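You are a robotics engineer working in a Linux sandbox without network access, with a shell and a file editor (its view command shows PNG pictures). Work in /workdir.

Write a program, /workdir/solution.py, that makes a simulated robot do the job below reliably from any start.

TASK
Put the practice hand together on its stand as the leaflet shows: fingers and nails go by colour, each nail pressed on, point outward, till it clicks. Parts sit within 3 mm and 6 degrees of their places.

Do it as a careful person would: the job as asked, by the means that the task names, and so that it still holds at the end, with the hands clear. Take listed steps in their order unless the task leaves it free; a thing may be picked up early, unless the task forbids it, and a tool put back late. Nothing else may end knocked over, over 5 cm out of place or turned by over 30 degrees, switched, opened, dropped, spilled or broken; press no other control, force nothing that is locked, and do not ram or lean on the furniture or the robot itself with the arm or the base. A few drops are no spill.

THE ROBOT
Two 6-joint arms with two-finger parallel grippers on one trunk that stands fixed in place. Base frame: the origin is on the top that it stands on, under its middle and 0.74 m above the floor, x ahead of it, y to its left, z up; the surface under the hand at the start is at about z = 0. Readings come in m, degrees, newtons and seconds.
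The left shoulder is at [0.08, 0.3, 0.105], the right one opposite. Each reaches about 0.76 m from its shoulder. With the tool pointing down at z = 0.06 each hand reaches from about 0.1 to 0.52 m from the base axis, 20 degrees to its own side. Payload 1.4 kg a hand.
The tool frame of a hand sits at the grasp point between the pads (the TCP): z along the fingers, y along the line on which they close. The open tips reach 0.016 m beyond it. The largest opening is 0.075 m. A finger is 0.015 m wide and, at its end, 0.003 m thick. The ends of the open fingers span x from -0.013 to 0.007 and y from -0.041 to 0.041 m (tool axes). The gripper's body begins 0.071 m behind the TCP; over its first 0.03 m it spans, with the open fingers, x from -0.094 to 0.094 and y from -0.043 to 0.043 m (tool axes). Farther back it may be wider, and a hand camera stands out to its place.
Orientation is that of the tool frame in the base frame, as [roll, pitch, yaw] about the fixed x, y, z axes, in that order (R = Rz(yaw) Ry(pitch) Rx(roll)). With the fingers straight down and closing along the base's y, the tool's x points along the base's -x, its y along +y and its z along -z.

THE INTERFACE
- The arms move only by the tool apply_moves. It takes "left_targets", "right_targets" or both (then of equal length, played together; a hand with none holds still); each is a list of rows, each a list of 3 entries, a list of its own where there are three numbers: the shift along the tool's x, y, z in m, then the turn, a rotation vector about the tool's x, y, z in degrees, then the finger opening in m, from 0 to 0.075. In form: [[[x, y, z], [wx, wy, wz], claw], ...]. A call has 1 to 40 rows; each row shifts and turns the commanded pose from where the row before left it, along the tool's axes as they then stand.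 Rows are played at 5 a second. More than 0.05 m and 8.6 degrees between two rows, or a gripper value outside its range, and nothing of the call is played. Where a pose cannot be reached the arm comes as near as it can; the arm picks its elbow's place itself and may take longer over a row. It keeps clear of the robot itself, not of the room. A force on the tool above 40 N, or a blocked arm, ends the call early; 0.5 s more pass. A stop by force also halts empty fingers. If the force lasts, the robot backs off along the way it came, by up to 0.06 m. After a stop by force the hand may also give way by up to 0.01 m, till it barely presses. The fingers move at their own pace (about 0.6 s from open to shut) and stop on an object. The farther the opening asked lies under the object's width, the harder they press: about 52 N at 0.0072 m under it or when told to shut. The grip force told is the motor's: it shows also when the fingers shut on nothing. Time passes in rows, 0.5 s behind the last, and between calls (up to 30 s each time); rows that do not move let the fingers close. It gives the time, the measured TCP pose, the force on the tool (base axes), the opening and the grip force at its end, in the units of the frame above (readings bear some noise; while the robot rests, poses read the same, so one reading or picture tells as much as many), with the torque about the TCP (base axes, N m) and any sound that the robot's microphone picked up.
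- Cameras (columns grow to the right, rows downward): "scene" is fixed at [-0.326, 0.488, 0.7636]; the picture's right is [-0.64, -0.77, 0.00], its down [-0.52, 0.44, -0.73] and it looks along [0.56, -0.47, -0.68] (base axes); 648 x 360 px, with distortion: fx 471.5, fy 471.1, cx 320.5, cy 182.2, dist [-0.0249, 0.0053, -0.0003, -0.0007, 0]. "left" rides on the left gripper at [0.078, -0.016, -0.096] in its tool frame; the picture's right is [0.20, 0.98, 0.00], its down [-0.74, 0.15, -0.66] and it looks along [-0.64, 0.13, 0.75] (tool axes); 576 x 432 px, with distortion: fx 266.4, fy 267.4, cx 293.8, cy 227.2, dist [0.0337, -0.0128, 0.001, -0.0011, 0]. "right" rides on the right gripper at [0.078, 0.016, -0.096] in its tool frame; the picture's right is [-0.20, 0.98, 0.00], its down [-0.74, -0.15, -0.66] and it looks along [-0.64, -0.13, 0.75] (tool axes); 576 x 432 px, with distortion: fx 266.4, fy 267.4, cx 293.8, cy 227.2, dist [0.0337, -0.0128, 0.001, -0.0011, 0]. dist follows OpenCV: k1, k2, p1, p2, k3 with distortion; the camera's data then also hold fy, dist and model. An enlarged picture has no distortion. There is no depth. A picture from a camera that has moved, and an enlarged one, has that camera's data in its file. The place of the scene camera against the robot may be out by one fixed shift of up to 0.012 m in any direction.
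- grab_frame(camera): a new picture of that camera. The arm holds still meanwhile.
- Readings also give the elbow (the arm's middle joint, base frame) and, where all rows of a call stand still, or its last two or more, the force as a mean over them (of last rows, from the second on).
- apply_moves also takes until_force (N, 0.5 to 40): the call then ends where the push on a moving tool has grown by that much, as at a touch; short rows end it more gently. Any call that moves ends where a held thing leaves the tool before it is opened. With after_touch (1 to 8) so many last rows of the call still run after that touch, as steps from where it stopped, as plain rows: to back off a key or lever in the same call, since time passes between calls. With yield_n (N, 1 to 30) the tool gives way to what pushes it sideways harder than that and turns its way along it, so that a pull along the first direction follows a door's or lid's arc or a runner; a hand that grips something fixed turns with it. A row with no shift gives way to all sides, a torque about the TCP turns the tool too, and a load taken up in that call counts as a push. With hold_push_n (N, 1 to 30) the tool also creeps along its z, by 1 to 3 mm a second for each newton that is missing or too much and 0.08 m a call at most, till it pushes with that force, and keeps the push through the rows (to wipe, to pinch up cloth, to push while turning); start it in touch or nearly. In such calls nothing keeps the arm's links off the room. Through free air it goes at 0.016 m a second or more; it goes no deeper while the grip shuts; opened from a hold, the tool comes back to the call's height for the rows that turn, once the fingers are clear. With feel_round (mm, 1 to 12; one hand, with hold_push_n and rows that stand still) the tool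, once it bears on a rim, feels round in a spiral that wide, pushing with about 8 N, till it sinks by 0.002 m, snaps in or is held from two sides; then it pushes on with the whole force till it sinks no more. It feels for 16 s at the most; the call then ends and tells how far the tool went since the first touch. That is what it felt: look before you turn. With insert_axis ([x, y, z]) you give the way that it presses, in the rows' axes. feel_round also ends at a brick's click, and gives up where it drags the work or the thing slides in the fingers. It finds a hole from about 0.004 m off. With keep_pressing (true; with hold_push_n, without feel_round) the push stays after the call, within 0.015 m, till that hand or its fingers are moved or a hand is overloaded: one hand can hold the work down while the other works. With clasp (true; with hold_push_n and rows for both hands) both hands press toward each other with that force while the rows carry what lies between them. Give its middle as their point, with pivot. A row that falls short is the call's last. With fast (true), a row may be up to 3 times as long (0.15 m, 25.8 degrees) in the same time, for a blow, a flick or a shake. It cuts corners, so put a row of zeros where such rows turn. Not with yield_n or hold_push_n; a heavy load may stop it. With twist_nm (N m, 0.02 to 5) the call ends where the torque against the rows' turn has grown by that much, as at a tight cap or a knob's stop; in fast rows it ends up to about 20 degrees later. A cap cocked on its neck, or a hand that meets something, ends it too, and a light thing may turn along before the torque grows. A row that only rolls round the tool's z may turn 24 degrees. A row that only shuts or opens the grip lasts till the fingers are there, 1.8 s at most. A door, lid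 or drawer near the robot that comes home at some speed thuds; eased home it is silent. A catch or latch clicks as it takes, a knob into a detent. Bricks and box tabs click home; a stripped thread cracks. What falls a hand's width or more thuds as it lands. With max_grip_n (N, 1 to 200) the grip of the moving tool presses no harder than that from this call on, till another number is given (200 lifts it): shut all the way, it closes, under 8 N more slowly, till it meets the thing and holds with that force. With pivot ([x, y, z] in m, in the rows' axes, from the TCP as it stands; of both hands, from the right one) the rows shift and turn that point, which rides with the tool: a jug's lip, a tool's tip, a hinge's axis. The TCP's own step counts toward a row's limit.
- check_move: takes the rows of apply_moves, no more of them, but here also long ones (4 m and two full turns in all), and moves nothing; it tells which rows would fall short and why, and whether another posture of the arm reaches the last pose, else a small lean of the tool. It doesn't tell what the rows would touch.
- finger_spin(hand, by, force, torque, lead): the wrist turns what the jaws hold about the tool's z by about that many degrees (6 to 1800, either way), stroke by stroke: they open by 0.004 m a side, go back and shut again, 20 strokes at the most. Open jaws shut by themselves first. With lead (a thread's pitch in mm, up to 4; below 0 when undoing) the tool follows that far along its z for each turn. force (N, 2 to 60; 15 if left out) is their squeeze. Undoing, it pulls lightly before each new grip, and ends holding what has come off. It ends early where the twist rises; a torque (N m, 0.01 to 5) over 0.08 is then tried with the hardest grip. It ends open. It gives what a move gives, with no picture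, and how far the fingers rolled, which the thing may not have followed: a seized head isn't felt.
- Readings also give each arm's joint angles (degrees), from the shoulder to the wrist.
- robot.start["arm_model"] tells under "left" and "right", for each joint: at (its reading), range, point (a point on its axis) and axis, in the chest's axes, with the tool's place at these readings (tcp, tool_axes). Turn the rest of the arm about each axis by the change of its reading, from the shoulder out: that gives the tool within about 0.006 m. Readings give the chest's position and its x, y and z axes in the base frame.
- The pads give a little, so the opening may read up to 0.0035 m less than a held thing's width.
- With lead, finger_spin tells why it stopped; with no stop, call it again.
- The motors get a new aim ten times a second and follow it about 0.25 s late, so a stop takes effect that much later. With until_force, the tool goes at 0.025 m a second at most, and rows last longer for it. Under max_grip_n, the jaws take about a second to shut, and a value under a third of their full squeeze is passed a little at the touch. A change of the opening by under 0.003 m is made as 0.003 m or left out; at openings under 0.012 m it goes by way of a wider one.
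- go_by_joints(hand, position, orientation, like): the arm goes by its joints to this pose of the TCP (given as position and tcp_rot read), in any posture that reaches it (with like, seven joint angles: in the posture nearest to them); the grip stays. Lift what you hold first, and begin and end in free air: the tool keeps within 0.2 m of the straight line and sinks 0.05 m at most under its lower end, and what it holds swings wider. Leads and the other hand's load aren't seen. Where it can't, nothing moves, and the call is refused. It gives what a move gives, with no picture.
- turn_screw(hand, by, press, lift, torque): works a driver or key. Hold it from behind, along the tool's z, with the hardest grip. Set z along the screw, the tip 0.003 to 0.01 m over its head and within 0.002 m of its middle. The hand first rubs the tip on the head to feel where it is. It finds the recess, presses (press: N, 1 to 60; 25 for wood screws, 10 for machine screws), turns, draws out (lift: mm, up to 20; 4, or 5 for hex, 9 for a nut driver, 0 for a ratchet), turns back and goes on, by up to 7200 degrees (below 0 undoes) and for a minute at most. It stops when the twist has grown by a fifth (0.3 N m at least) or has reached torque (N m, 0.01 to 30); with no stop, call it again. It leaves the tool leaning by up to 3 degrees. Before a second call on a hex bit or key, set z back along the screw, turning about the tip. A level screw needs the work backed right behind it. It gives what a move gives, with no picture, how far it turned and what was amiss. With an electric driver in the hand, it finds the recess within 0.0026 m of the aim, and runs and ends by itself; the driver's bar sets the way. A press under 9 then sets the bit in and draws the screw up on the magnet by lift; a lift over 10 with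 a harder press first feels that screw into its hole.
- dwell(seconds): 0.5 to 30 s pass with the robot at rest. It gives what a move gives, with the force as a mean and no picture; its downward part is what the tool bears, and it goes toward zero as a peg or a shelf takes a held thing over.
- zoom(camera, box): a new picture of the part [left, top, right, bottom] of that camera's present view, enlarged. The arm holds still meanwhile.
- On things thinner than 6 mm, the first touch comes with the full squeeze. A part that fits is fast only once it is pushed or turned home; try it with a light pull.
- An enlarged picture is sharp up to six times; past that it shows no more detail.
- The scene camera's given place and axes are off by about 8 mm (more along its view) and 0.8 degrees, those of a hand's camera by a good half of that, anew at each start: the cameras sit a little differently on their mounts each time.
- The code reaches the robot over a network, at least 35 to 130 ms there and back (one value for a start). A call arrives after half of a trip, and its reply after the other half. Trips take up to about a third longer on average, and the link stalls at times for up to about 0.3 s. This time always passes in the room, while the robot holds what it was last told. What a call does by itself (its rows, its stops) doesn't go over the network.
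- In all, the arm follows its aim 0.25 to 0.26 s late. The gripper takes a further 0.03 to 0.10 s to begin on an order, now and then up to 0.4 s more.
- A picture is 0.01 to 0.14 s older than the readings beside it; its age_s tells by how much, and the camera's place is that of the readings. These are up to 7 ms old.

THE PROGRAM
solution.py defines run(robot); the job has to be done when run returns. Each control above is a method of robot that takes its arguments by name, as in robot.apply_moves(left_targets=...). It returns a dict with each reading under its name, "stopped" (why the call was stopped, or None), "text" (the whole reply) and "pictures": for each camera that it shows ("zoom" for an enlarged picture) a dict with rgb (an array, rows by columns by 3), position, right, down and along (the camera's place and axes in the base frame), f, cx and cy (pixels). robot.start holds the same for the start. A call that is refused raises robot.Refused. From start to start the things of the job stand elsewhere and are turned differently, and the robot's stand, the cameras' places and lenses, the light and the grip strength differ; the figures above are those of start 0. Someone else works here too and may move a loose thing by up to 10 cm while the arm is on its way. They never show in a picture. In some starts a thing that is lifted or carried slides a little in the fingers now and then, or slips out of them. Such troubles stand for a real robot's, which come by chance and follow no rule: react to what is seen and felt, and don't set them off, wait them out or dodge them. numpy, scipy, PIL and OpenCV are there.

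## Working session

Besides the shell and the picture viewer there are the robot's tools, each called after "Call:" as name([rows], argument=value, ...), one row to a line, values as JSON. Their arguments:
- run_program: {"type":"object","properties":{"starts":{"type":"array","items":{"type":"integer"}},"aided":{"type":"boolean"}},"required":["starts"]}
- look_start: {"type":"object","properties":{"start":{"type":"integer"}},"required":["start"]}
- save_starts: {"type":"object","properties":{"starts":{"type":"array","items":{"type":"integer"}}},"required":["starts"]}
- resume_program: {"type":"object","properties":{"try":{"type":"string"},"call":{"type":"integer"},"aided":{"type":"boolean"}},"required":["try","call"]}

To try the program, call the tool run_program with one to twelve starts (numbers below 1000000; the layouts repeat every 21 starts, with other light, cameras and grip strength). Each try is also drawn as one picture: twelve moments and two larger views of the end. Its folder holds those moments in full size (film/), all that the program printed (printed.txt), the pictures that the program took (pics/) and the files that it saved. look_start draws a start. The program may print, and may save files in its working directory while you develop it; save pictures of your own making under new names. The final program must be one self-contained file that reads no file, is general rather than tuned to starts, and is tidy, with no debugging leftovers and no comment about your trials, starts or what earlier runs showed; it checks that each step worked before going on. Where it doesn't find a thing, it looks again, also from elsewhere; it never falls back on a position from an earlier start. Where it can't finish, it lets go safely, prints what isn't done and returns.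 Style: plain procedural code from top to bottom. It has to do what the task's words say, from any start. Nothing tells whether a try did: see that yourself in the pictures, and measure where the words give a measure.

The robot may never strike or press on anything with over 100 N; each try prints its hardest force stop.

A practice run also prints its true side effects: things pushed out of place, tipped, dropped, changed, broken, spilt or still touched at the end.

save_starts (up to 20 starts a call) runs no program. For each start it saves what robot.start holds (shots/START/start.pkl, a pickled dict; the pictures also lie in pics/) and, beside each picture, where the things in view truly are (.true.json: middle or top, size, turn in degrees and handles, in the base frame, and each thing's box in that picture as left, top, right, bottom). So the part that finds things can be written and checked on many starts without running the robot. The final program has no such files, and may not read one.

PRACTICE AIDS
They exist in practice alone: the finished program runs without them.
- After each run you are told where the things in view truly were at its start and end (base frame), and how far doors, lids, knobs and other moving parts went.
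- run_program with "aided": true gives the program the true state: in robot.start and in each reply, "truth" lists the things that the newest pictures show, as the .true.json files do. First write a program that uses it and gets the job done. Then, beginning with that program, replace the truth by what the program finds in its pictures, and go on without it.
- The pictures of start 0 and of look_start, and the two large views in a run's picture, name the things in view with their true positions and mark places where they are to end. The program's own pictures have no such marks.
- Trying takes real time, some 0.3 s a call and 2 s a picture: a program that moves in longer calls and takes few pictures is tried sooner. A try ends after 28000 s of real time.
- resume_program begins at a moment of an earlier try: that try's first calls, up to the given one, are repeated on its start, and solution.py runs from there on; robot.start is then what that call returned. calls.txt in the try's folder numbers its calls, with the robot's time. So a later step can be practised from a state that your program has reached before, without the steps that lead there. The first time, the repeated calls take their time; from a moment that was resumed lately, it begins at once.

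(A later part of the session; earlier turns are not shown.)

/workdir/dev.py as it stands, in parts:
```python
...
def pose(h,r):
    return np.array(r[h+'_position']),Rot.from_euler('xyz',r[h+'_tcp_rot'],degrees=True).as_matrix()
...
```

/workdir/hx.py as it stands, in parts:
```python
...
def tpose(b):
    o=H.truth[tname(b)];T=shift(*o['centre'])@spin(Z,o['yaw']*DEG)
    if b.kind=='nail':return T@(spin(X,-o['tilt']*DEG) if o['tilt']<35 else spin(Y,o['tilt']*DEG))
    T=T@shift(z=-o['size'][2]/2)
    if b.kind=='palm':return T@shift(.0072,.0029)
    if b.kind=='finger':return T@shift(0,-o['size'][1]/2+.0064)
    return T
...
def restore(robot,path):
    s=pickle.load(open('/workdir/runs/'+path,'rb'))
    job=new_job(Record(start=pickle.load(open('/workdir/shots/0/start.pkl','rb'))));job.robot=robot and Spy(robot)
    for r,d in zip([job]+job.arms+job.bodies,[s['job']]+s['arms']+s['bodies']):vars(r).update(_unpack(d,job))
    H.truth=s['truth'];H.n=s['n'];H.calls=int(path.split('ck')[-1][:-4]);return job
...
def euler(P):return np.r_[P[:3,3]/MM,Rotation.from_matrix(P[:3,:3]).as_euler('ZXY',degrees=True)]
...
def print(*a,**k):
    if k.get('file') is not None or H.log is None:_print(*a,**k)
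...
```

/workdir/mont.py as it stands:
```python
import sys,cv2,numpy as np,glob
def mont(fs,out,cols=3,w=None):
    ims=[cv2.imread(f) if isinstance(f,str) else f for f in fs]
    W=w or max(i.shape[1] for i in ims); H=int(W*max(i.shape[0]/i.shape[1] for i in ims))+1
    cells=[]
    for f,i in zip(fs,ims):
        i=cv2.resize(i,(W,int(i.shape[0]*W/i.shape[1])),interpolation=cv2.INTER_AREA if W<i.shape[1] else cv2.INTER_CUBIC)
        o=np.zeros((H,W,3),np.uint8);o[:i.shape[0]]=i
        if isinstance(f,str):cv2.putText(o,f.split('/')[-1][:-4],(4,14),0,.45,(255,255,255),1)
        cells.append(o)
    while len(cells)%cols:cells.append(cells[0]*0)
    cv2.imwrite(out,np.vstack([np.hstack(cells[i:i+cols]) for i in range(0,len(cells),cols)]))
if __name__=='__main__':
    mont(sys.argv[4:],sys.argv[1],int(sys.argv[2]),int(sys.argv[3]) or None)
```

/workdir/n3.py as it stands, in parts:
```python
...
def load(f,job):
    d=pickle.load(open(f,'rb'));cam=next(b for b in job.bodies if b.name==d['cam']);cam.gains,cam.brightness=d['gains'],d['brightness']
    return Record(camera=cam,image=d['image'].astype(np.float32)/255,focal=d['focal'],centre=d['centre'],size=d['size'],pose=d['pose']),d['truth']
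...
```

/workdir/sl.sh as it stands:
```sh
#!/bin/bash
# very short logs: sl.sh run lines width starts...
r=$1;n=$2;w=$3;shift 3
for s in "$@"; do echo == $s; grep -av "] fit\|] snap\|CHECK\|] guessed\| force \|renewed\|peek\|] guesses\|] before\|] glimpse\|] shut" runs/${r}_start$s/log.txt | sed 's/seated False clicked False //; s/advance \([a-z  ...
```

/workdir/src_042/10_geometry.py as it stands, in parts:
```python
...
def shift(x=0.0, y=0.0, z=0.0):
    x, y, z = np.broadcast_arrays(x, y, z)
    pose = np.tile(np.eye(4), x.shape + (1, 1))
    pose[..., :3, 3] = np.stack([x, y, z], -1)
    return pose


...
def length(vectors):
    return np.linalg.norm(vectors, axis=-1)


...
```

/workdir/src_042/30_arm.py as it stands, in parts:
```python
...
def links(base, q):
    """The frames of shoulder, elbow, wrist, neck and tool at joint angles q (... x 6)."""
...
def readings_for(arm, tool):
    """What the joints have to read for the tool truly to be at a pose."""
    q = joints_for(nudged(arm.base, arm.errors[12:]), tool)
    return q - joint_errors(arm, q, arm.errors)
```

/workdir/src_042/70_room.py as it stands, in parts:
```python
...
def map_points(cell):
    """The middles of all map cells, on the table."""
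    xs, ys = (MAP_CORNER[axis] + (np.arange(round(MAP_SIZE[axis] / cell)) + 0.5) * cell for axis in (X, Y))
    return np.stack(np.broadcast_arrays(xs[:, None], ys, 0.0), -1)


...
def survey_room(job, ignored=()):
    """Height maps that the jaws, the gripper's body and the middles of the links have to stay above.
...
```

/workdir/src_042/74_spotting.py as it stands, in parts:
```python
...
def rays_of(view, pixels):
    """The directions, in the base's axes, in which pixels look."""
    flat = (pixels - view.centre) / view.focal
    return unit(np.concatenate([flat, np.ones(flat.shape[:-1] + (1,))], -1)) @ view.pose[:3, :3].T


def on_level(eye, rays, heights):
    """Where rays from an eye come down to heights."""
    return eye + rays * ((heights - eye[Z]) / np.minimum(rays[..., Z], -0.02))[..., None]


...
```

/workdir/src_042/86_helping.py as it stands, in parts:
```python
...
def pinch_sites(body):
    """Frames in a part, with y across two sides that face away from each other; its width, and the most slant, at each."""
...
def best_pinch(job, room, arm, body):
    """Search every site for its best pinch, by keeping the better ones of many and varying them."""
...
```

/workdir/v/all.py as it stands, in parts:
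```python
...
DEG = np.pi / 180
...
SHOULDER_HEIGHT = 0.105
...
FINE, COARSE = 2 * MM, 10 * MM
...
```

```bash
cd /workdir && grep -a -B3 -A3 "examine stand" runs/043_start470/log.txt | cut -c1-150; grep -a "examine stand" runs/043_*/log.txt | cut -c1-130; python3 mont.py v/a.png 2 600 runs/043_start470/f025.jpg runs/043_start470/f040.jpg
```

```text
[105] survey 26 right 2 1 1 1 1 1 1 1 2 2 1 17 1 3
[105] fit 27 right yellow finger m0.99 n102 s1.8 [0.  0.4 0.4 0.  0.  0. ]
[105] CHECKPOINT 59
[117] examine stand True 0.73 lead 0.08 [343.3 149.7   0.  -97.4  -0.1  -0.1] T [348. 148.  15.] yaw 83 tilt 0
[117] guessed 28 m0.85 n88
[121] examine palm True 0.68 lead 0.68 [215.1 454.    1.  152.9   0.   -0.5] T [224. 454.  11.] yaw 153 tilt 0
[121] guessed 29 m0.99 n111
runs/043_start462/log.txt:[114] examine stand True 0.83 lead 0.12 [356.9 153.5  -0.8 -91.8  -0.7  -0.1] T [361. 152.  15.] yaw -92
runs/043_start463/log.txt:[108] examine stand True 0.71 lead 0.29 [508.2 -62.8  -0.6   9.3   0.3  -0.4] T [508. -66.  15.] yaw 9 t
runs/043_start464/log.txt:[160] examine stand True 0.68 lead 0.04 [494.6 -21.2  -0.4  -3.4   0.1  -0.1] T [494. -21.  15.] yaw -3 
runs/043_start465/log.txt:[132] examine stand True 0.92 lead 0.24 [336.3 -92.7  -0.6  91.1   0.8  -0.4] T [340. -91.  15.] yaw 91 
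runs/043_start466/log.txt:[111] examine stand True 0.77 lead 0.18 [508.9  16.9  -0.6   4.2   0.5  -0.1] T [511.  15.  15.] yaw 4 t
runs/043_start467/log.txt:[220] examine stand True 0.78 lead 0.14 [290.2 147.3  -0.6 -94.3  -0.5  -0.7] T [291. 148.  15.] yaw -94
runs/043_start468/log.txt:[113] examine stand True 0.76 lead 0.17 [499.4 -60.7   0.   -0.2   0.2  -0.5] T [498. -61.  15.] yaw 1 t
runs/043_start469/log.txt:[160] examine stand False 0.23 lead 0.03 [520.4 -75.1  -0.   89.    0.6  -0.1] T [537. -56.  15.] yaw -1
runs/043_start469/log.txt:[166] examine stand False 0.17 lead 0.01 [523.7 -75.4  -0.1  88.6   0.6  -0.1] T [537. -56.  15.] yaw -1
runs/043_start469/log.txt:[176] examine stand True 0.59 lead 0.19 [546.7 -55.1   0.2  -1.3   0.5  -0.4] T [537. -56.  15.] yaw -1 
runs/043_start470/log.txt:[117] examine stand True 0.73 lead 0.08 [343.3 149.7   0.  -97.4  -0.1  -0.1] T [348. 148.  15.] yaw 83 
runs/043_start471/log.txt:[152] examine stand True 0.81 lead 0.07 [374.7 198.8  -0.5  40.5   0.7   0.1] T [376. 197.  15.] yaw 40 
runs/043_start472/log.txt:[185] examine stand True 0.73 lead 0.08 [365.3 132.1  -0.9 -83.7  -1.1   0. ] T [372. 131.  15.] yaw -84
runs/043_start473/log.txt:[202] examine stand True 0.73 lead 0.20 [387.5 193.2  -0.   90.2   0.2  -0.1] T [392. 195.  15.] yaw 90 
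```

```bash
cd /workdir && python3 mont.py v/a.png 2 600 runs/043_start470/f028.jpg runs/043_start470/f040.jpg runs/043_start470/f009.jpg runs/043_start470/f051.jpg
```

```text
(no output)
```

View /workdir/v/a.png

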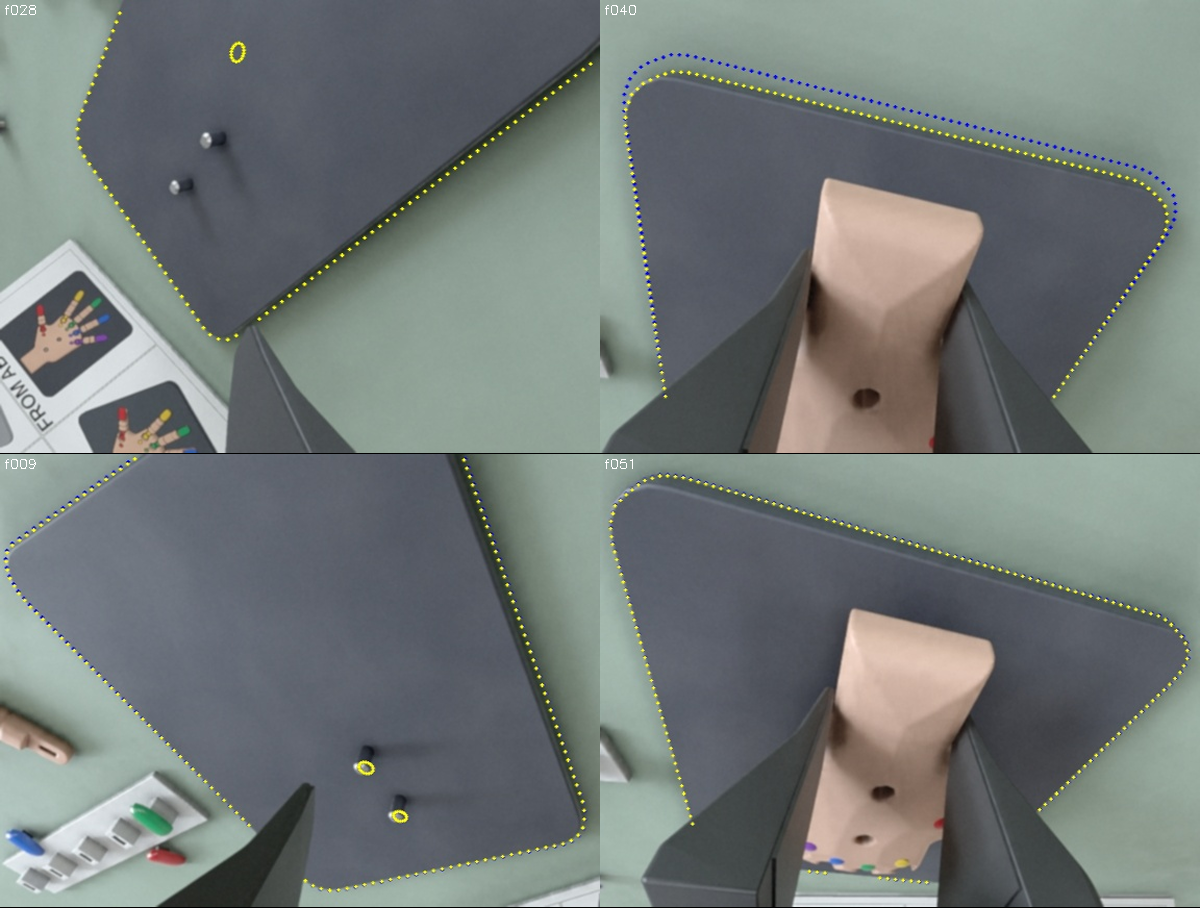

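```bash
cd /workdir && ./sl.sh 043 1,4000 170 465 | awk -F'[][]' '$2>=1060 && $2<1100' | grep -v "stops so far" | uniq | head -20; grep -a "brush\|glass" runs/043_start465/log.txt | head -3; ls runs/043_start465/ck* | tr '\n' ' '; python3 - <<'E'
import glob,json
for L in range(21):
    g=set()
    for f in glob.glob('/workdir/shots/%d/pics/*.true.json'%L)+glob.glob('/workdir/shots/%d/*.true.json'%L):
        d=json.load(open(f))
        for o in (d if isinstance(d,list) else d.get('things',d.get('truth',[]))):
            if 'glass' in o['name'] or 'jar' in o['name']:g.add((o['name'],tuple(o['centre']),tuple(o['size'])))
    print(L,g)
E
```

```text
[1066] examine purple nail True 2.8 lead 0.3 [280.6 -449.4 4.7 32.8 0.7 -38.3] T [285. -449. 5.] yaw 32 tilt 42
[1066] adv purple nail T [285. -449. 5.] yaw 32 tilt 42
[1066] pinch right merit 2.0 opening 38 [7.2 0.1 9. 0.6 0. -142.2] [[0.5 0. 2.1]]
[1079] down [-0.2 0.2 0.2 0.2 0.1 0.1] T [285. -449. 5.] yaw 32 tilt 42
[1082] lifted T [284. -448. 29.] yaw 32 tilt 42 27.0
[1082] deliver [7.5 0.4 10.3 0.2 0.7 -141.5] seat inf rest 3.0 [243. -445. 0. 0.]
[1092] STOPPED stopped in row 6 (right hand): the arm was blocked (forearm on something outside); the commanded pose is now the measured one
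[1092] TEXT the right forearm leant on something, up to 17 N
[1092] SETBACK the right arm stopped short
[1092] SETBACK the right arm cannot reach
[1092] FAILED purple nail TRUE off [-389.9 -197.9 41.8 168.4] tilt 27
[1092] deliver [11.4 0.5 5.6 0. 1.4 -112.1] seat inf rest 9.0 [215. -399. 0. -30.]
runs/043_start465/ck242.pkl runs/043_start465/ck282.pkl runs/043_start465/ck315.pkl runs/043_start465/ck348.pkl runs/043_start465/ck455.pkl runs/043_start465/ck499.pkl runs/043_start465/ck542.pkl runs/043_start465/ck598.pkl runs/043_start465/ck666.pkl runs/043_start465/ck73.pkl runs/043_start465/ck741.pkl runs/043_start465/ck773.pkl runs/043_start465/ck787.pkl runs/043_start465/ck810.pkl runs/043_start465/ck861.pkl runs/043_start465/ck875.pkl 0 {('tall glass', (0.69, -0.399, 0.075), (0.064, 0.062, 0.15))}
1 set()
2 set()
3 set()
4 {('tall glass', (-0.049, -0.39, 0.075), (0.064, 0.062, 0.15))}
5 {('tall glass', (0.64, -0.449, 0.075), (0.064, 0.062, 0.15))}
6 set()
7 set()
8 {('tall glass', (0.69, -0.399, 0.075), (0.064, 0.062, 0.15))}
9 {('tall glass', (0.242, -0.452, 0.075), (0.064, 0.062, 0.15))}
10 {('tall glass', (0.69, -0.449, 0.075), (0.064, 0.062, 0.15))}
11 {('tall glass', (0.69, -0.449, 0.075), (0.064, 0.062, 0.15))}
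12 set()
13 set()
14 set()
15 set()
16 set()
17 set()
18 set()
19 {('tall glass', (0.69, -0.449, 0.075), (0.064, 0.062, 0.15))}
20 {('tall glass', (0.69, -0.549, 0.075), (0.064, 0.062, 0.15))}
```

View /workdir/runs/043_start465/film.png

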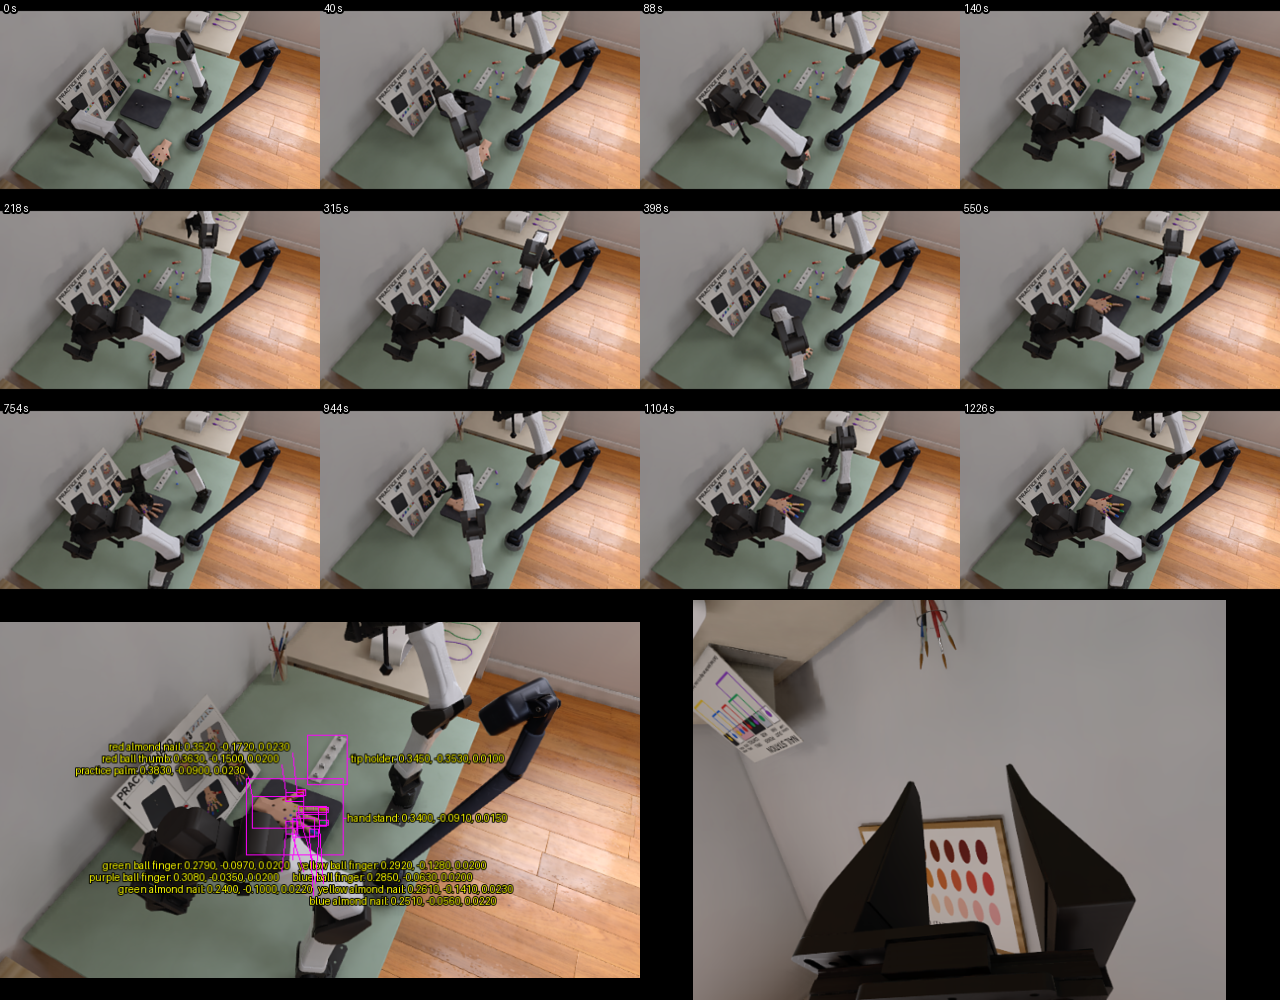

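```bash
cd /workdir && ls runs/043_start465 | grep -v "jpg\|pkl"; awk '{print}' runs/043_start465/calls.txt | sed -n '765,775p' | cut -c1-150; cat > o2.py <<'E'
import sys
from hx import *
M=np.load('runs/043_start%s/misses.npy'%sys.argv[1])
a,b=float(sys.argv[2]),float(sys.argv[3])
base=shift(.06,.3 if sys.argv[4]=='l' else -.3,SHOULDER_HEIGHT)
for m in M:
    if a<=m[-1]<=b:
        q=m[-7:-1];L=links(base,q)
        print('%.0f'%m[-1],(q/DEG).round(0),'elbow',L[1][:3,3]*1000,'wrist',L[2][:3,3]*1000,'tool',L[-1][:3,3]*1000)
E
python3 o2.py 465 1060 1110 r; grep -a -A3 "1092] STOPPED" runs/043_start465/log.txt | cut -c1-200; grep -a "1092\]" runs/043_start465/log.txt | grep -av SETBACK | cut -c1-200 | uniq | tail -8
```

```text
calls.txt
film
film.png
log.txt
misses.npy
pics
printed.txt
solution.py
765 1098.5 s apply_moves
766 1099.9 s apply_moves
767 1100.8 s apply_moves
768 1101.8 s apply_moves
769 1102.7 s apply_moves
770 1103.9 s apply_moves
771 1104.8 s apply_moves
772 1104.8 s zoom
773 1110.2 s apply_moves
774 1115.1 s apply_moves
775 1115.2 s zoom
1063 [  3.  -6. 128.  50.  24. -29.] elbow [  51.5 -300.5  367.5] wrist [ 290.5 -287.1  288.2] tool [ 287.6 -374.6   67.7]
1066 [ -40.    4.  109.   60.  -19. -107.] elbow [  89.2 -324.7  368.4] wrist [ 279.1 -485.7  327.8] tool [ 320.6 -500.6   86.1]
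1075 [-27.   5. 113.  62.  -1. -62.] elbow [  97.2 -318.7  368.1] wrist [ 315.7 -428.8  306.9] tool [ 283.6 -452.    65.6]
1076 [-26.   6. 117.  56.  -1. -61.] elbow [ 103.1 -321.3  367.5] wrist [ 316.5 -426.8  284.1] tool [ 286.4 -452.5   42.9]
1078 [-26.   7. 121.  50.  -1. -61.] elbow [ 108.2 -323.8  366.8] wrist [ 313.7 -425.   261.3] tool [ 284.2 -450.9   20. ]
1079 [-26.   8. 121.  50.  -1. -61.] elbow [ 110.2 -324.7  366.5] wrist [ 314.8 -425.6  259. ] tool [ 283.4 -450.3   17.8]
1082 [-26.   6. 117.  56.  -1. -61.] elbow [ 102.2 -320.7  367.6] wrist [ 315.4 -425.6  283.1] tool [ 283.7 -450.5   42. ]
1090 [-69.  15. 118.  70. -30.  48.] elbow [  91.5 -381.9  360.2] wrist [ 170.9 -588.3  238.9] tool [ 238.7 -450.8   64.8]
1096 [-59.  17. 115.  79. -20.  27.] elbow [ 111.  -384.8  356.9] wrist [ 225.4 -574.9  236.9] tool [ 214.2 -407.3   67. ]
1097 [-58.  19. 119.  70. -19.  29.] elbow [ 116.6 -390.1  354.4] wrist [ 227.  -565.7  210.9] tool [ 214.1 -405.9   33.1]
1098 [-58.  21. 120.  68. -19.  29.] elbow [ 120.4 -396.7  351.7] wrist [ 226.4 -566.4  198.1] tool [ 212.8 -406.6   20.1]
1104 [-58.  20. 118.  74. -19.  29.] elbow [ 117.6 -391.5  353.9] wrist [ 229.3 -569.2  213.8] tool [ 213.1 -403.8   41.5]
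[1092] STOPPED stopped in row 6 (right hand): the arm was blocked (forearm on something outside); the commanded pose is now the measured one
[1092] TEXT the right forearm leant on something, up to 17 N
[1092] TEXT stops so far: 1
[1092] SETBACK the right arm stopped short
[1092] STOPPED stopped in row 6 (right hand): the arm was blocked (forearm on something outside); the commanded pose is now the measured one
[1092] TEXT the right forearm leant on something, up to 17 N
[1092] TEXT stops so far: 1
[1092] FAILED purple nail TRUE off [-389.9 -197.9   41.8  168.4] tilt 27
[1092] deliver [  11.4    0.5    5.6    0.     1.4 -112.1] seat inf rest 9.0 [ 215. -399.    0.  -30.]
```

```bash
cd /workdir && cat > o3.py <<'E'
import sys
from hx import *
job=restore(None,'043_start465/ck875.pkl')
v=Record(**vars(job.scene))
for px in [(278*648/640,(680-622)*648/640),(280*648/640,(645-622)*648/640)]:
    print(on_level(v.pose[:3,3],rays_of(v,np.array(px)),0)*1000)
M=np.load('runs/043_start465/misses.npy')
base=shift(.06,-.3,SHOULDER_HEIGHT)
for m in M:
    L=links(base,m[-7:-1]);t=L[-1][:3,3]
    if t[1]<-.55 or L[2][1,3]<-.6:print('%.0f'%m[-1],(m[-7:-1]/DEG).round(0),'wrist',L[2][:3,3]*1000,'tool',t*1000)
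k=job.known;P=map_points(FINE)
im=np.dstack([k*120,job.table*200,(survey_room(job).heights>0)*(k)*255]).astype(np.uint8)[::-1,::-1]
cv2.imwrite('v/a.png',im)
E
python3 o3.py; ls runs/043_start465/film
```

```text
[ 687.7 -640.6    0. ]
[ 791.2 -845.     0. ]
40 [-37.  13.  98.  52.  58. -50.] wrist [ 322.5 -500.4  327. ] tool [ 232.9 -632.4  192. ]
44 [-33.   4.  95.  50.  32. -38.] wrist [ 304.6 -458.1  387.7] tool [ 306.5 -590.7  197.1]
53 [-71.  48.  37.  66.  19.  90.] wrist [ 209.2 -729.6  363.1] tool [ 237.1 -846.6  148.6]
60 [-51.  43.  67.  25.  49.  -3.] wrist [ 341.  -652.   270.6] tool [ 301.9 -806.3  110.4]
68 [ -69.   25.   79.   63.  -35. -106.] wrist [ 195.5 -657.2  347.5] tool [ 277.4 -700.6  123.4]
78 [-53.  54.  43.  67.  67. 109.] wrist [ 350.6 -688.2  286.5] tool [ 276.7 -818.3  119.4]
123 [-56.   8. 101.  56. -35. -80.] wrist [ 233.3 -553.2  343.5] tool [ 311.1 -562.6  113.7]
142 [-26.  45.  54.  28.  18. 108.] wrist [ 473.7 -498.9  311.6] tool [ 652.3 -596.6  173.9]
151 [ -32.   51.   66.    2.   -6. -105.] wrist [ 460.8 -545.9  219.4] tool [ 634.8 -683.   114. ]
165 [ -36.   53.   41.   24.  -12. -111.] wrist [ 448.2 -581.6  306.2] tool [ 625.5 -718.4  205. ]
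176 [-47.  23.  79.  29. -28.  93.] wrist [ 315.7 -572.8  356.7] tool [ 506.1 -604.9  228.3]
191 [-103.    2.  107.   29.    9.   69.] wrist [  -3.3 -571.3  347.5] tool [ -23.1 -724.7  156.7]
199 [-110.   35.   60.   78.   -7. -113.] wrist [ -82.2 -694.8  360. ] tool [-116.2 -733.9  120.1]
204 [-126.   18.   81.   79.  -30.  -48.] wrist [-147.4 -587.5  375.4] tool [ -88.3 -602.   140.8]
210 [-90.  26.  76.  76.  45. 110.] wrist [  61.2 -689.6  345.8] tool [ -26.5 -708.3  124.9]
222 [-48.  27.  51.  74. -46. -90.] wrist [ 307.8 -570.9  450.4] tool [ 443.7 -588.1  255.2]
238 [-85.  32.  73.  57.  43. -40.] wrist [  95.6 -709.8  323.5] tool [ -36.2 -742.1  145.1]
241 [-111.   31.   60.   77.  -14.  -98.] wrist [ -84.8 -673.6  389.9] tool [-109.  -728.7  151.4]
251 [-100.   31.   69.   73.    6.  113.] wrist [ -12.  -702.1  345.8] tool [   1.1 -752.4  106. ]
255 [-72.  23.  93.  45.  56.  88.] wrist [ 172.6 -652.1  293. ] tool [  85.3 -747.9   99.2]
288 [-81.  17.  92.  80. -23. 101.] wrist [ 117.  -644.3  331.2] tool [ 216.5 -599.7  123.2]
293 [-37.  32.  70.  66.  49. 110.] wrist [ 392.1 -546.1  333.4] tool [ 378.4 -658.6  126.1]
300 [-58.  20. 104.  82.  41. -11.] wrist [ 242.8 -596.4  263.7] tool [  78.8 -550.4  109.3]
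305 [-129.    5.   94.   75.  -18.  -92.] wrist [-125.6 -528.4  388.3] tool [-135.  -553.4  143.8]
308 [ -92.   20.   92.   78.   18. -101.] wrist [  48.1 -658.9  320.5] tool [ -42.7 -627.1  103. ]
946 [-74.  32.  70.  71.  -6. 100.] wrist [ 170.3 -696.9  336.4] tool [ 237.1 -714.5  103.7]
948 [-75.  31.  77.  65.  -6. 100.] wrist [ 167.9 -694.5  311.2] tool [ 235.2 -714.8   78.8]
949 [-74.  31.  81.  60.  -5. 100.] wrist [ 169.2 -692.4  292.4] tool [ 235.6 -713.6   59.7]
950 [-74.  32.  81.  60.  -6. 100.] wrist [ 169.7 -693.2  289.9] tool [ 237.9 -714.6   58. ]
950 [-74.  32.  81.  60.  -6. 100.] wrist [ 169.3 -693.1  290.6] tool [ 238.3 -714.5   59. ]
961 [-74.  32.  77.  65.  -6. 100.] wrist [ 172.6 -695.2  308.6] tool [ 240.1 -713.8   76.2]
00_0s.png
01_40s.png
02_88s.png
03_140s.png
04_218s.png
05_315s.png
06_398s.png
07_550s.png
08_754s.png
09_944s.png
10_1104s.png
11_1226s.png
```

```bash
cd /workdir && grep -av "] fit" runs/043_start465/log.txt | awk -F'[][]' '$2>=20 && $2<200' | cut -c1-150 | grep -av "guessed\|renewed" | head -50
```

```text
[20] glimpse leaflet 0.83 True 0.86 108 [605.7  -8.7  -0.1 -89.1   0.3  -0.3]
[20] glimpse stand 0.89 True 0.69 159 [333.2 -96.1  -0.   90.6   0.2  -0.8]
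[20] glimpse tip holder 0.98 True 0.72 94 [ 341.3 -369.5    0.1   88.5    0.2    2.7]
[20] glimpse palm 0.73 False 0.15 17 [ -29.4 -731.6   -0.2  116.3    0.7    0.9]
[20] glimpse red finger 1.00 True 0.99 92 [ 340.8 -511.3    0.   134.6   -0.7    0.3]
[20] glimpse yellow finger 0.98 True 0.88 89 [ 269.6 -299.9   -0.1   25.7    0.7   -0.5]
[20] glimpse blue finger 1.00 True 1.00 102 [ 198.6 -249.3   -0.   101.3    0.2    0.1]
[20] glimpse purple finger 0.91 True 0.92 87 [ 242.5 -453.1   -0.2   13.2    1.3    0.2]
[20] glimpse red nail 0.88 True 1.00 72 [ 462.8 -318.8    5.9   30.4  -23.9   -0.2]
[20] glimpse yellow nail 0.98 True 1.00 72 [ 452.1 -370.9    5.9  -22.   -23.8   -0. ]
[20] glimpse green nail 0.99 True 0.90 65 [ 478.9 -262.2    5.8   14.1   -0.6   -0. ]
[20] glimpse blue nail 0.89 True 1.00 72 [ 240.5 -345.1    5.9 -157.9  -24.3    0.4]
[20] glimpse purple nail 0.82 True 0.94 68 [ 286.4 -440.8    6.    51.5  -24.1   -0.1]
[20] survey 7 scene 7 3 7 878 9 6 -- 5 9 8 8 8 7 8
[28] survey 8 right 6 4 6 883 8 5 -- 5 7 8 8 7 7 7
[40] glimpse green finger 0.74 True 0.90 82 [ 140.1 -572.8   -0.4  -18.1    1.     0.5]
[40] glimpse purple nail 0.89 True 0.86 62 [ 289.8 -443.6    5.9   46.6  -23.7    0.1]
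[40] survey 9 left 5 4 4 886 6 4 4 4 5 6 6 6 5 5
[44] glimpse red nail 0.78 True 1.00 72 [ 464.  -318.6    5.9   26.9  -23.9    0. ]
[44] glimpse yellow nail 0.89 True 0.96 69 [ 454.9 -370.9    6.   170.2    0.8   -0.2]
[44] survey 10 left 5 4 5 889 6 5 4 5 5 7 5 7 5 5
[53] glimpse red finger 0.95 True 0.93 64 [ 342.5 -483.2   -0.1  139.2   -1.4    0.2]
[53] glimpse yellow finger 1.00 True 0.83 82 [ 276.2 -296.3   -0.1   26.8    0.6   -0.4]
[53] glimpse purple finger 0.77 True 0.80 73 [ 250.7 -439.2   -0.2   12.5    1.5   -0.4]
[53] glimpse blue nail 0.90 False 0.51 37 [ 252.5 -339.4    5.9   28.2    0.3    0. ]
[53] glimpse purple nail 0.79 True 0.71 51 [ 291.4 -421.1    6.    57.2  -24.5   -0.2]
[53] survey 12 left 5 5 5 891 29 5 5 5 16 7 5 7 9 21
[60] glimpse palm 0.40 False 0.27 22 [ 233.3 -231.1   -0.3  -87.8    0.1   -1.3]
[60] glimpse green nail 0.93 True 0.68 49 [ 467.1 -247.5    5.9   23.2   -1.4    0.2]
[60] glimpse purple nail 0.73 True 0.81 58 [ 291.1 -417.8    5.7 -145.     0.9    0.2]
[60] survey 14 left 5 5 5 891 30 6 5 5 18 7 5 22 9 26
[68] survey 16 left 4 5 5 893 30 7 6 5 19 8 5 22 9 24
[78] glimpse palm 0.73 False 0.20 16 [  -4.6 -252.1   -0.1  -79.3   -0.1   -0.2]
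[78] survey 18 left 4 5 5 412 28 5 6 5 14 8 5 24 7 24
[94] glimpse red finger 1.00 True 0.99 94 [ 344.9 -518.     0.   134.4    0.2    0. ]
[94] glimpse red nail 0.96 True 1.00 72 [ 462.8 -321.7    5.9   47.3   -1.1    0.2]
[94] glimpse yellow nail 0.90 True 0.99 71 [ 452.9 -373.7    5.9   -9.8  -23.6   -0.2]
[94] glimpse green nail 0.92 True 0.83 60 [ 477.4 -268.     5.8   35.5   -0.4   -0.1]
[94] glimpse purple nail 0.92 True 1.00 37 [ 291.  -446.1    5.7   43.8    0.     0. ]
[94] survey 20 right 4 4 5 410 6 5 5 5 15 9 7 9 9 4
[102] glimpse palm 0.67 False 0.28 31 [125.4 170.6   0.9   6.4  -1.2   0.1]
[102] glimpse green finger 0.58 False None [556.3  56.2   0.  -65.7   0.    0. ]
[102] survey 22 right 3 4 4 46 5 5 5 4 15 9 6 8 9 3
[114] glimpse palm 0.67 False 0.06 7 [ -78.9 -447.9    0.   -13.     0.6   -0.1]
[114] glimpse green finger 0.98 True 0.78 82 [ 138.6 -573.6   -0.   -18.9    0.4   -0. ]
[114] survey 24 right 4 4 4 617 5 5 4 4 15 9 6 8 9 3
[123] glimpse palm 0.63 False 0.00 0 [ 736.2 -640.     0.   172.4    0.1   -0. ]
[123] glimpse purple nail 0.95 True 0.99 71 [ 290.7 -445.6    5.9   51.8  -23.1   -0.7]
[123] survey 26 right 4 4 4 976 4 6 4 4 15 8 6 8 9 3
[128] survey 28 right 4 4 4 979 4 6 4 4 15 8 6 8 9 3
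```

View /workdir/v/a.png

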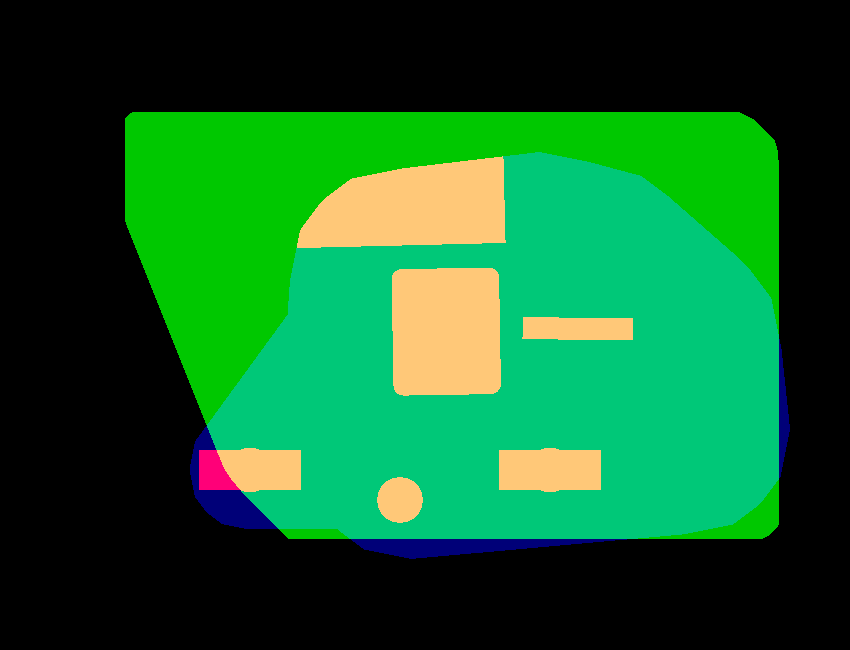

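```bash
cd /workdir && grep -av "guessed\|renewed\|glimpse\|survey" runs/043_start469/log.txt | awk -F'[][]' '$2>=176 && $2<300' | sed 's/  */ /g' | cut -c1-150 | head -42
```

```text
[176] examine stand True 0.59 lead 0.19 [546.7 -55.1 0.2 -1.3 0.5 -0.4] T [537. -56. 15.] yaw -1 tilt 0
[181] examine palm True 0.60 lead 0.60 [ 729.7 -39.8 1.6 -163.2 -0.2 1.1] T [720. -30. 11.] yaw -162 tilt 0
[181] advance palm [ 173.8 59.3 -12.2 0.1 -0.1 -162.4] seated False clicked False T [720. -30. 11.] yaw -162 tilt 0
[181] pinch right merit 0.0 opening 12 [ 46.4 51.1 19.3 66.6 26.6 -148.5] [[40.9 47. 12.6]]
[187] fit 36 right palm m0.91 n102 s6.6 [ 6.2 -3.5 3.9 0.3 -0.5 -0.3]
[188] fit 37 right palm m0.88 n98 s5.5 [-3.3 2.3 0.4 0.2 0. 0.3]
[196] down [ 0.5 2.4 13.8 1.9 0.3 1.1] T [720. -30. 11.] yaw -162 tilt 0
[196] SETBACK the jaws stand on the palm
[198] advance palm [ 176.8 57.9 -12.2 0.2 0.1 -162.5] seated False clicked False T [720. -30. 11.] yaw -162 tilt 0
[198] pinch right merit -0.1 opening 12 [ 46.5 49.3 21.7 -111.5 -29.9 148.6] [[41. 47.2 14.2]]
[210] fit 38 right palm m0.76 n85 s2.6 [ 1.6 -0.7 1.9 0.3 -0.2 0.1]
[211] fit 39 right palm m0.71 n70 s2.6 [-1. 0.8 0.2 0.3 0.1 0.1]
[221] down [ 4. 1.7 10.8 0.3 -0.8 0.3] T [720. -30. 10.] yaw -162 tilt 0
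[221] SETBACK the jaws stand on the palm
[223] advance palm [ 177.2 57.6 -12.1 0.1 0.2 -162.4] seated False clicked False T [720. -30. 11.] yaw -162 tilt 0
[223] pinch right merit 0.0 opening 12 [ 46.5 51.2 19.3 66.6 27.1 -147.9] [[41. 47.1 12.7]]
[235] fit 40 right palm m0.88 n99 s2.0 [-1.1 -0.1 0.2 0.1 0.1 -0. ]
[236] fit 41 right palm m0.91 n102 s3.1 [ 1.7 -0.8 1.2 0.1 -0.2 -0.2]
[245] down [ 2.8 2.5 12.4 1.1 -0.7 0.1] T [720. -29. 11.] yaw -162 tilt 0
[245] SETBACK the jaws stand on the palm
[247] advance palm [ 177.2 57.4 -12.1 0.2 0.3 -162.4] seated False clicked False T [720. -29. 11.] yaw -162 tilt 0
[247] pinch right merit 0.0 opening 12 [ 46.5 51.1 21.3 66. 27. -147.5] [[40.9 47. 14.7]]
[251] fit 42 right palm m0.93 n104 s2.8 [ 1.8 -0.7 1.7 0.1 -0.3 -0.1]
[252] fit 43 right palm m0.93 n104 s1.7 [-0.2 0.5 -0.9 -0. 0.1 0. ]
[260] down [-0. 2. 10.6 0.7 0.5 0.4] T [720. -29. 11.] yaw -162 tilt 0
[260] SETBACK the jaws stand on the palm
[262] advance palm [ 177.6 57.6 -12.1 0.2 0.3 -162.4] seated False clicked False T [720. -29. 11.] yaw -162 tilt 0
[262] pinch right merit 0.0 opening 11 [ 46.5 51.5 22.1 65.9 26.2 -146.4] [[41. 47.2 15.6]]
[266] fit 44 right palm m0.93 n104 s1.0 [ 0.3 -0.1 0.7 0. -0.1 0. ]
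[268] fit 45 right palm m0.87 n97 s3.9 [ 2. -1.2 0.6 -0. -0.2 -0.2]
[280] down [0.5 3.2 9.4 1. 0.3 0.6] T [720. -29. 11.] yaw -162 tilt 0
[280] SETBACK the jaws stand on the palm
[281] advance palm [ 177.8 57.4 -12.1 0.2 0.3 -162.4] seated False clicked False T [720. -29. 11.] yaw -162 tilt 0
[281] pinch right merit 0.0 opening 11 [ 46.5 51.3 20. 65.8 26.5 -147. ] [[41. 47.1 13.4]]
[286] fit 46 right palm m0.91 n102 s3.0 [-1.9 1.7 -0.6 0. 0.1 0.4]
[287] fit 47 right palm m0.80 n90 s2.8 [ 1.3 -0.6 0.4 -0. -0.1 -0.1]
[298] down [ 0.9 1.5 10.6 0.7 -0.2 0.1] T [721. -29. 11.] yaw -162 tilt 0
[298] SETBACK the jaws stand on the palm
[299] advance palm [ 177.7 57.5 -12.1 0.3 0.3 -162.4] seated False clicked False T [721. -29. 11.] yaw -162 tilt 0
[299] pinch right merit -0.1 opening 12 [ 46.5 49.1 21.2 -112.3 -30.2 148.7] [[41. 47.1 13.7]]
```

```bash
cd /workdir && ls runs/043_start469/ck*; cat > o4.py <<'E'
import sys,glob
import hx
from hx import *
job=restore(None,sys.argv[1]);b=job.palm
if len(sys.argv)>2:b.pose=tpose(b)
print(euler(b.pose))
room=survey_room(job,[b])
S,W,Lm=pinch_sites(b)
for arm in job.arms:
  for k in range(0,len(S),2):
    hx.pinch_sites=lambda body:(S[k:k+2],W[k:k+2],Lm[k:k+2])
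    r=best_pinch(job,room,arm,b)
    T=b.pose@r.grasp;q=readings_for(arm,T)
    print(arm.side,k//2,'dist %.0f'%(1000*length(((b.pose@S[k])[:3,3]-arm.foot)[:2])),'merit %.1f'%r.merit,(q/DEG).round(0),'%.0f'%(r.opening*1000),euler(r.grasp).round(0))
E
python3 o4.py 043_start469/ck402.pkl
```

```text
runs/043_start469/ck403.pkl
runs/043_start469/ck83.pklTraceback (most recent call last):
  File "/workdir/o4.py", line 4, in <module>
    job=restore(None,sys.argv[1]);b=job.palm
  File "/workdir/hx.py", line 80, in restore
    s=pickle.load(open('/workdir/runs/'+path,'rb'))
                  ~~~~^^^^^^^^^^^^^^^^^^^^^^^^^^^^
FileNotFoundError: [Errno 2] No such file or directory: '/workdir/runs/043_start469/ck402.pkl'
```

```bash
cd /workdir && python3 o4.py 043_start469/ck403.pkl; python3 mont.py v/a.png 2 600 runs/043_start469/f036.jpg runs/043_start469/f037.jpg
```

```text
[ 735.4  -41.1   -0.  -161.2   -0.2    0.2]
left 0 dist 714 merit -11.5 [ -15.   76.   32.   26.   17. -114.] 66 [   4.  -79.   18.  -95.  -36. -143.]
left 1 dist 817 merit -157.3 [-32.  nan  nan  nan  nan  51.] 26 [ -22.   68.   21.   79.   -1. -172.]
left 2 dist 802 merit -157.3 [-33.  nan  nan  nan  nan  10.] 25 [   3.   61.   21.  119.   11. -177.]
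left 3 dist 782 merit -157.3 [-28.  nan  nan  nan  nan -92.] 36 [16. 52.  2. 40. 42.  0.]
left 4 dist 823 merit -157.3 [-31.  nan  nan  nan  nan  70.] 20 [ -41.   50.   16.   66.  -36. -156.]
left 5 dist 763 merit -47.9 [-29.  81.  30.  -4.  19.  54.] 19 [ 41.  28.  21.  96.  46. 112.]
left 6 dist 792 merit -157.3 [-25.  nan  nan  nan  nan -14.] 15 [-52.   2.  -0. 122.  -6.  -3.]
left 7 dist 798 merit -157.3 [-17.  nan  nan  nan  nan -42.] 21 [ -45.    9.   22. -167.  -22. -156.]
right 0 dist 728 merit -13.0 [ 23.  71.  33.  17. -27. -62.] 71 [   7.  -64.   19. -117.  -36.  133.]
right 1 dist 745 merit -6.8 [  17.   72.   34.   20.  -10. -114.] 36 [ -14.   64.   19.  -56.  -46. -161.]
right 2 dist 721 merit -2.5 [15. 69. 34. 23. 13. 73.] 28 [  9.  66.  19. 110.  42. 149.]
right 3 dist 699 merit -0.6 [ 10.  68.  36.  33. -14. 112.] 24 [  31.   60.   19.   57.   30. -155.]
right 4 dist 764 merit -20.9 [  23.   78.   30.    9.    8. -114.] 16 [ -30.   41.   16.  -50.  -46. -141.]
right 5 dist 683 merit -0.1 [  7.  70.  35.  34. -28. 103.] 12 [  47.   51.   21.   66.   30. -148.]
right 6 dist 773 merit -33.2 [21. 75. 31.  2.  8. 58.] 18 [-34.  -7.  23. 142.  46. 127.]
right 7 dist 766 merit -19.0 [  24.   76.   31.   13.    2. -114.] 17 [ -27.    9.   20.  -49.  -46. -148.]
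```

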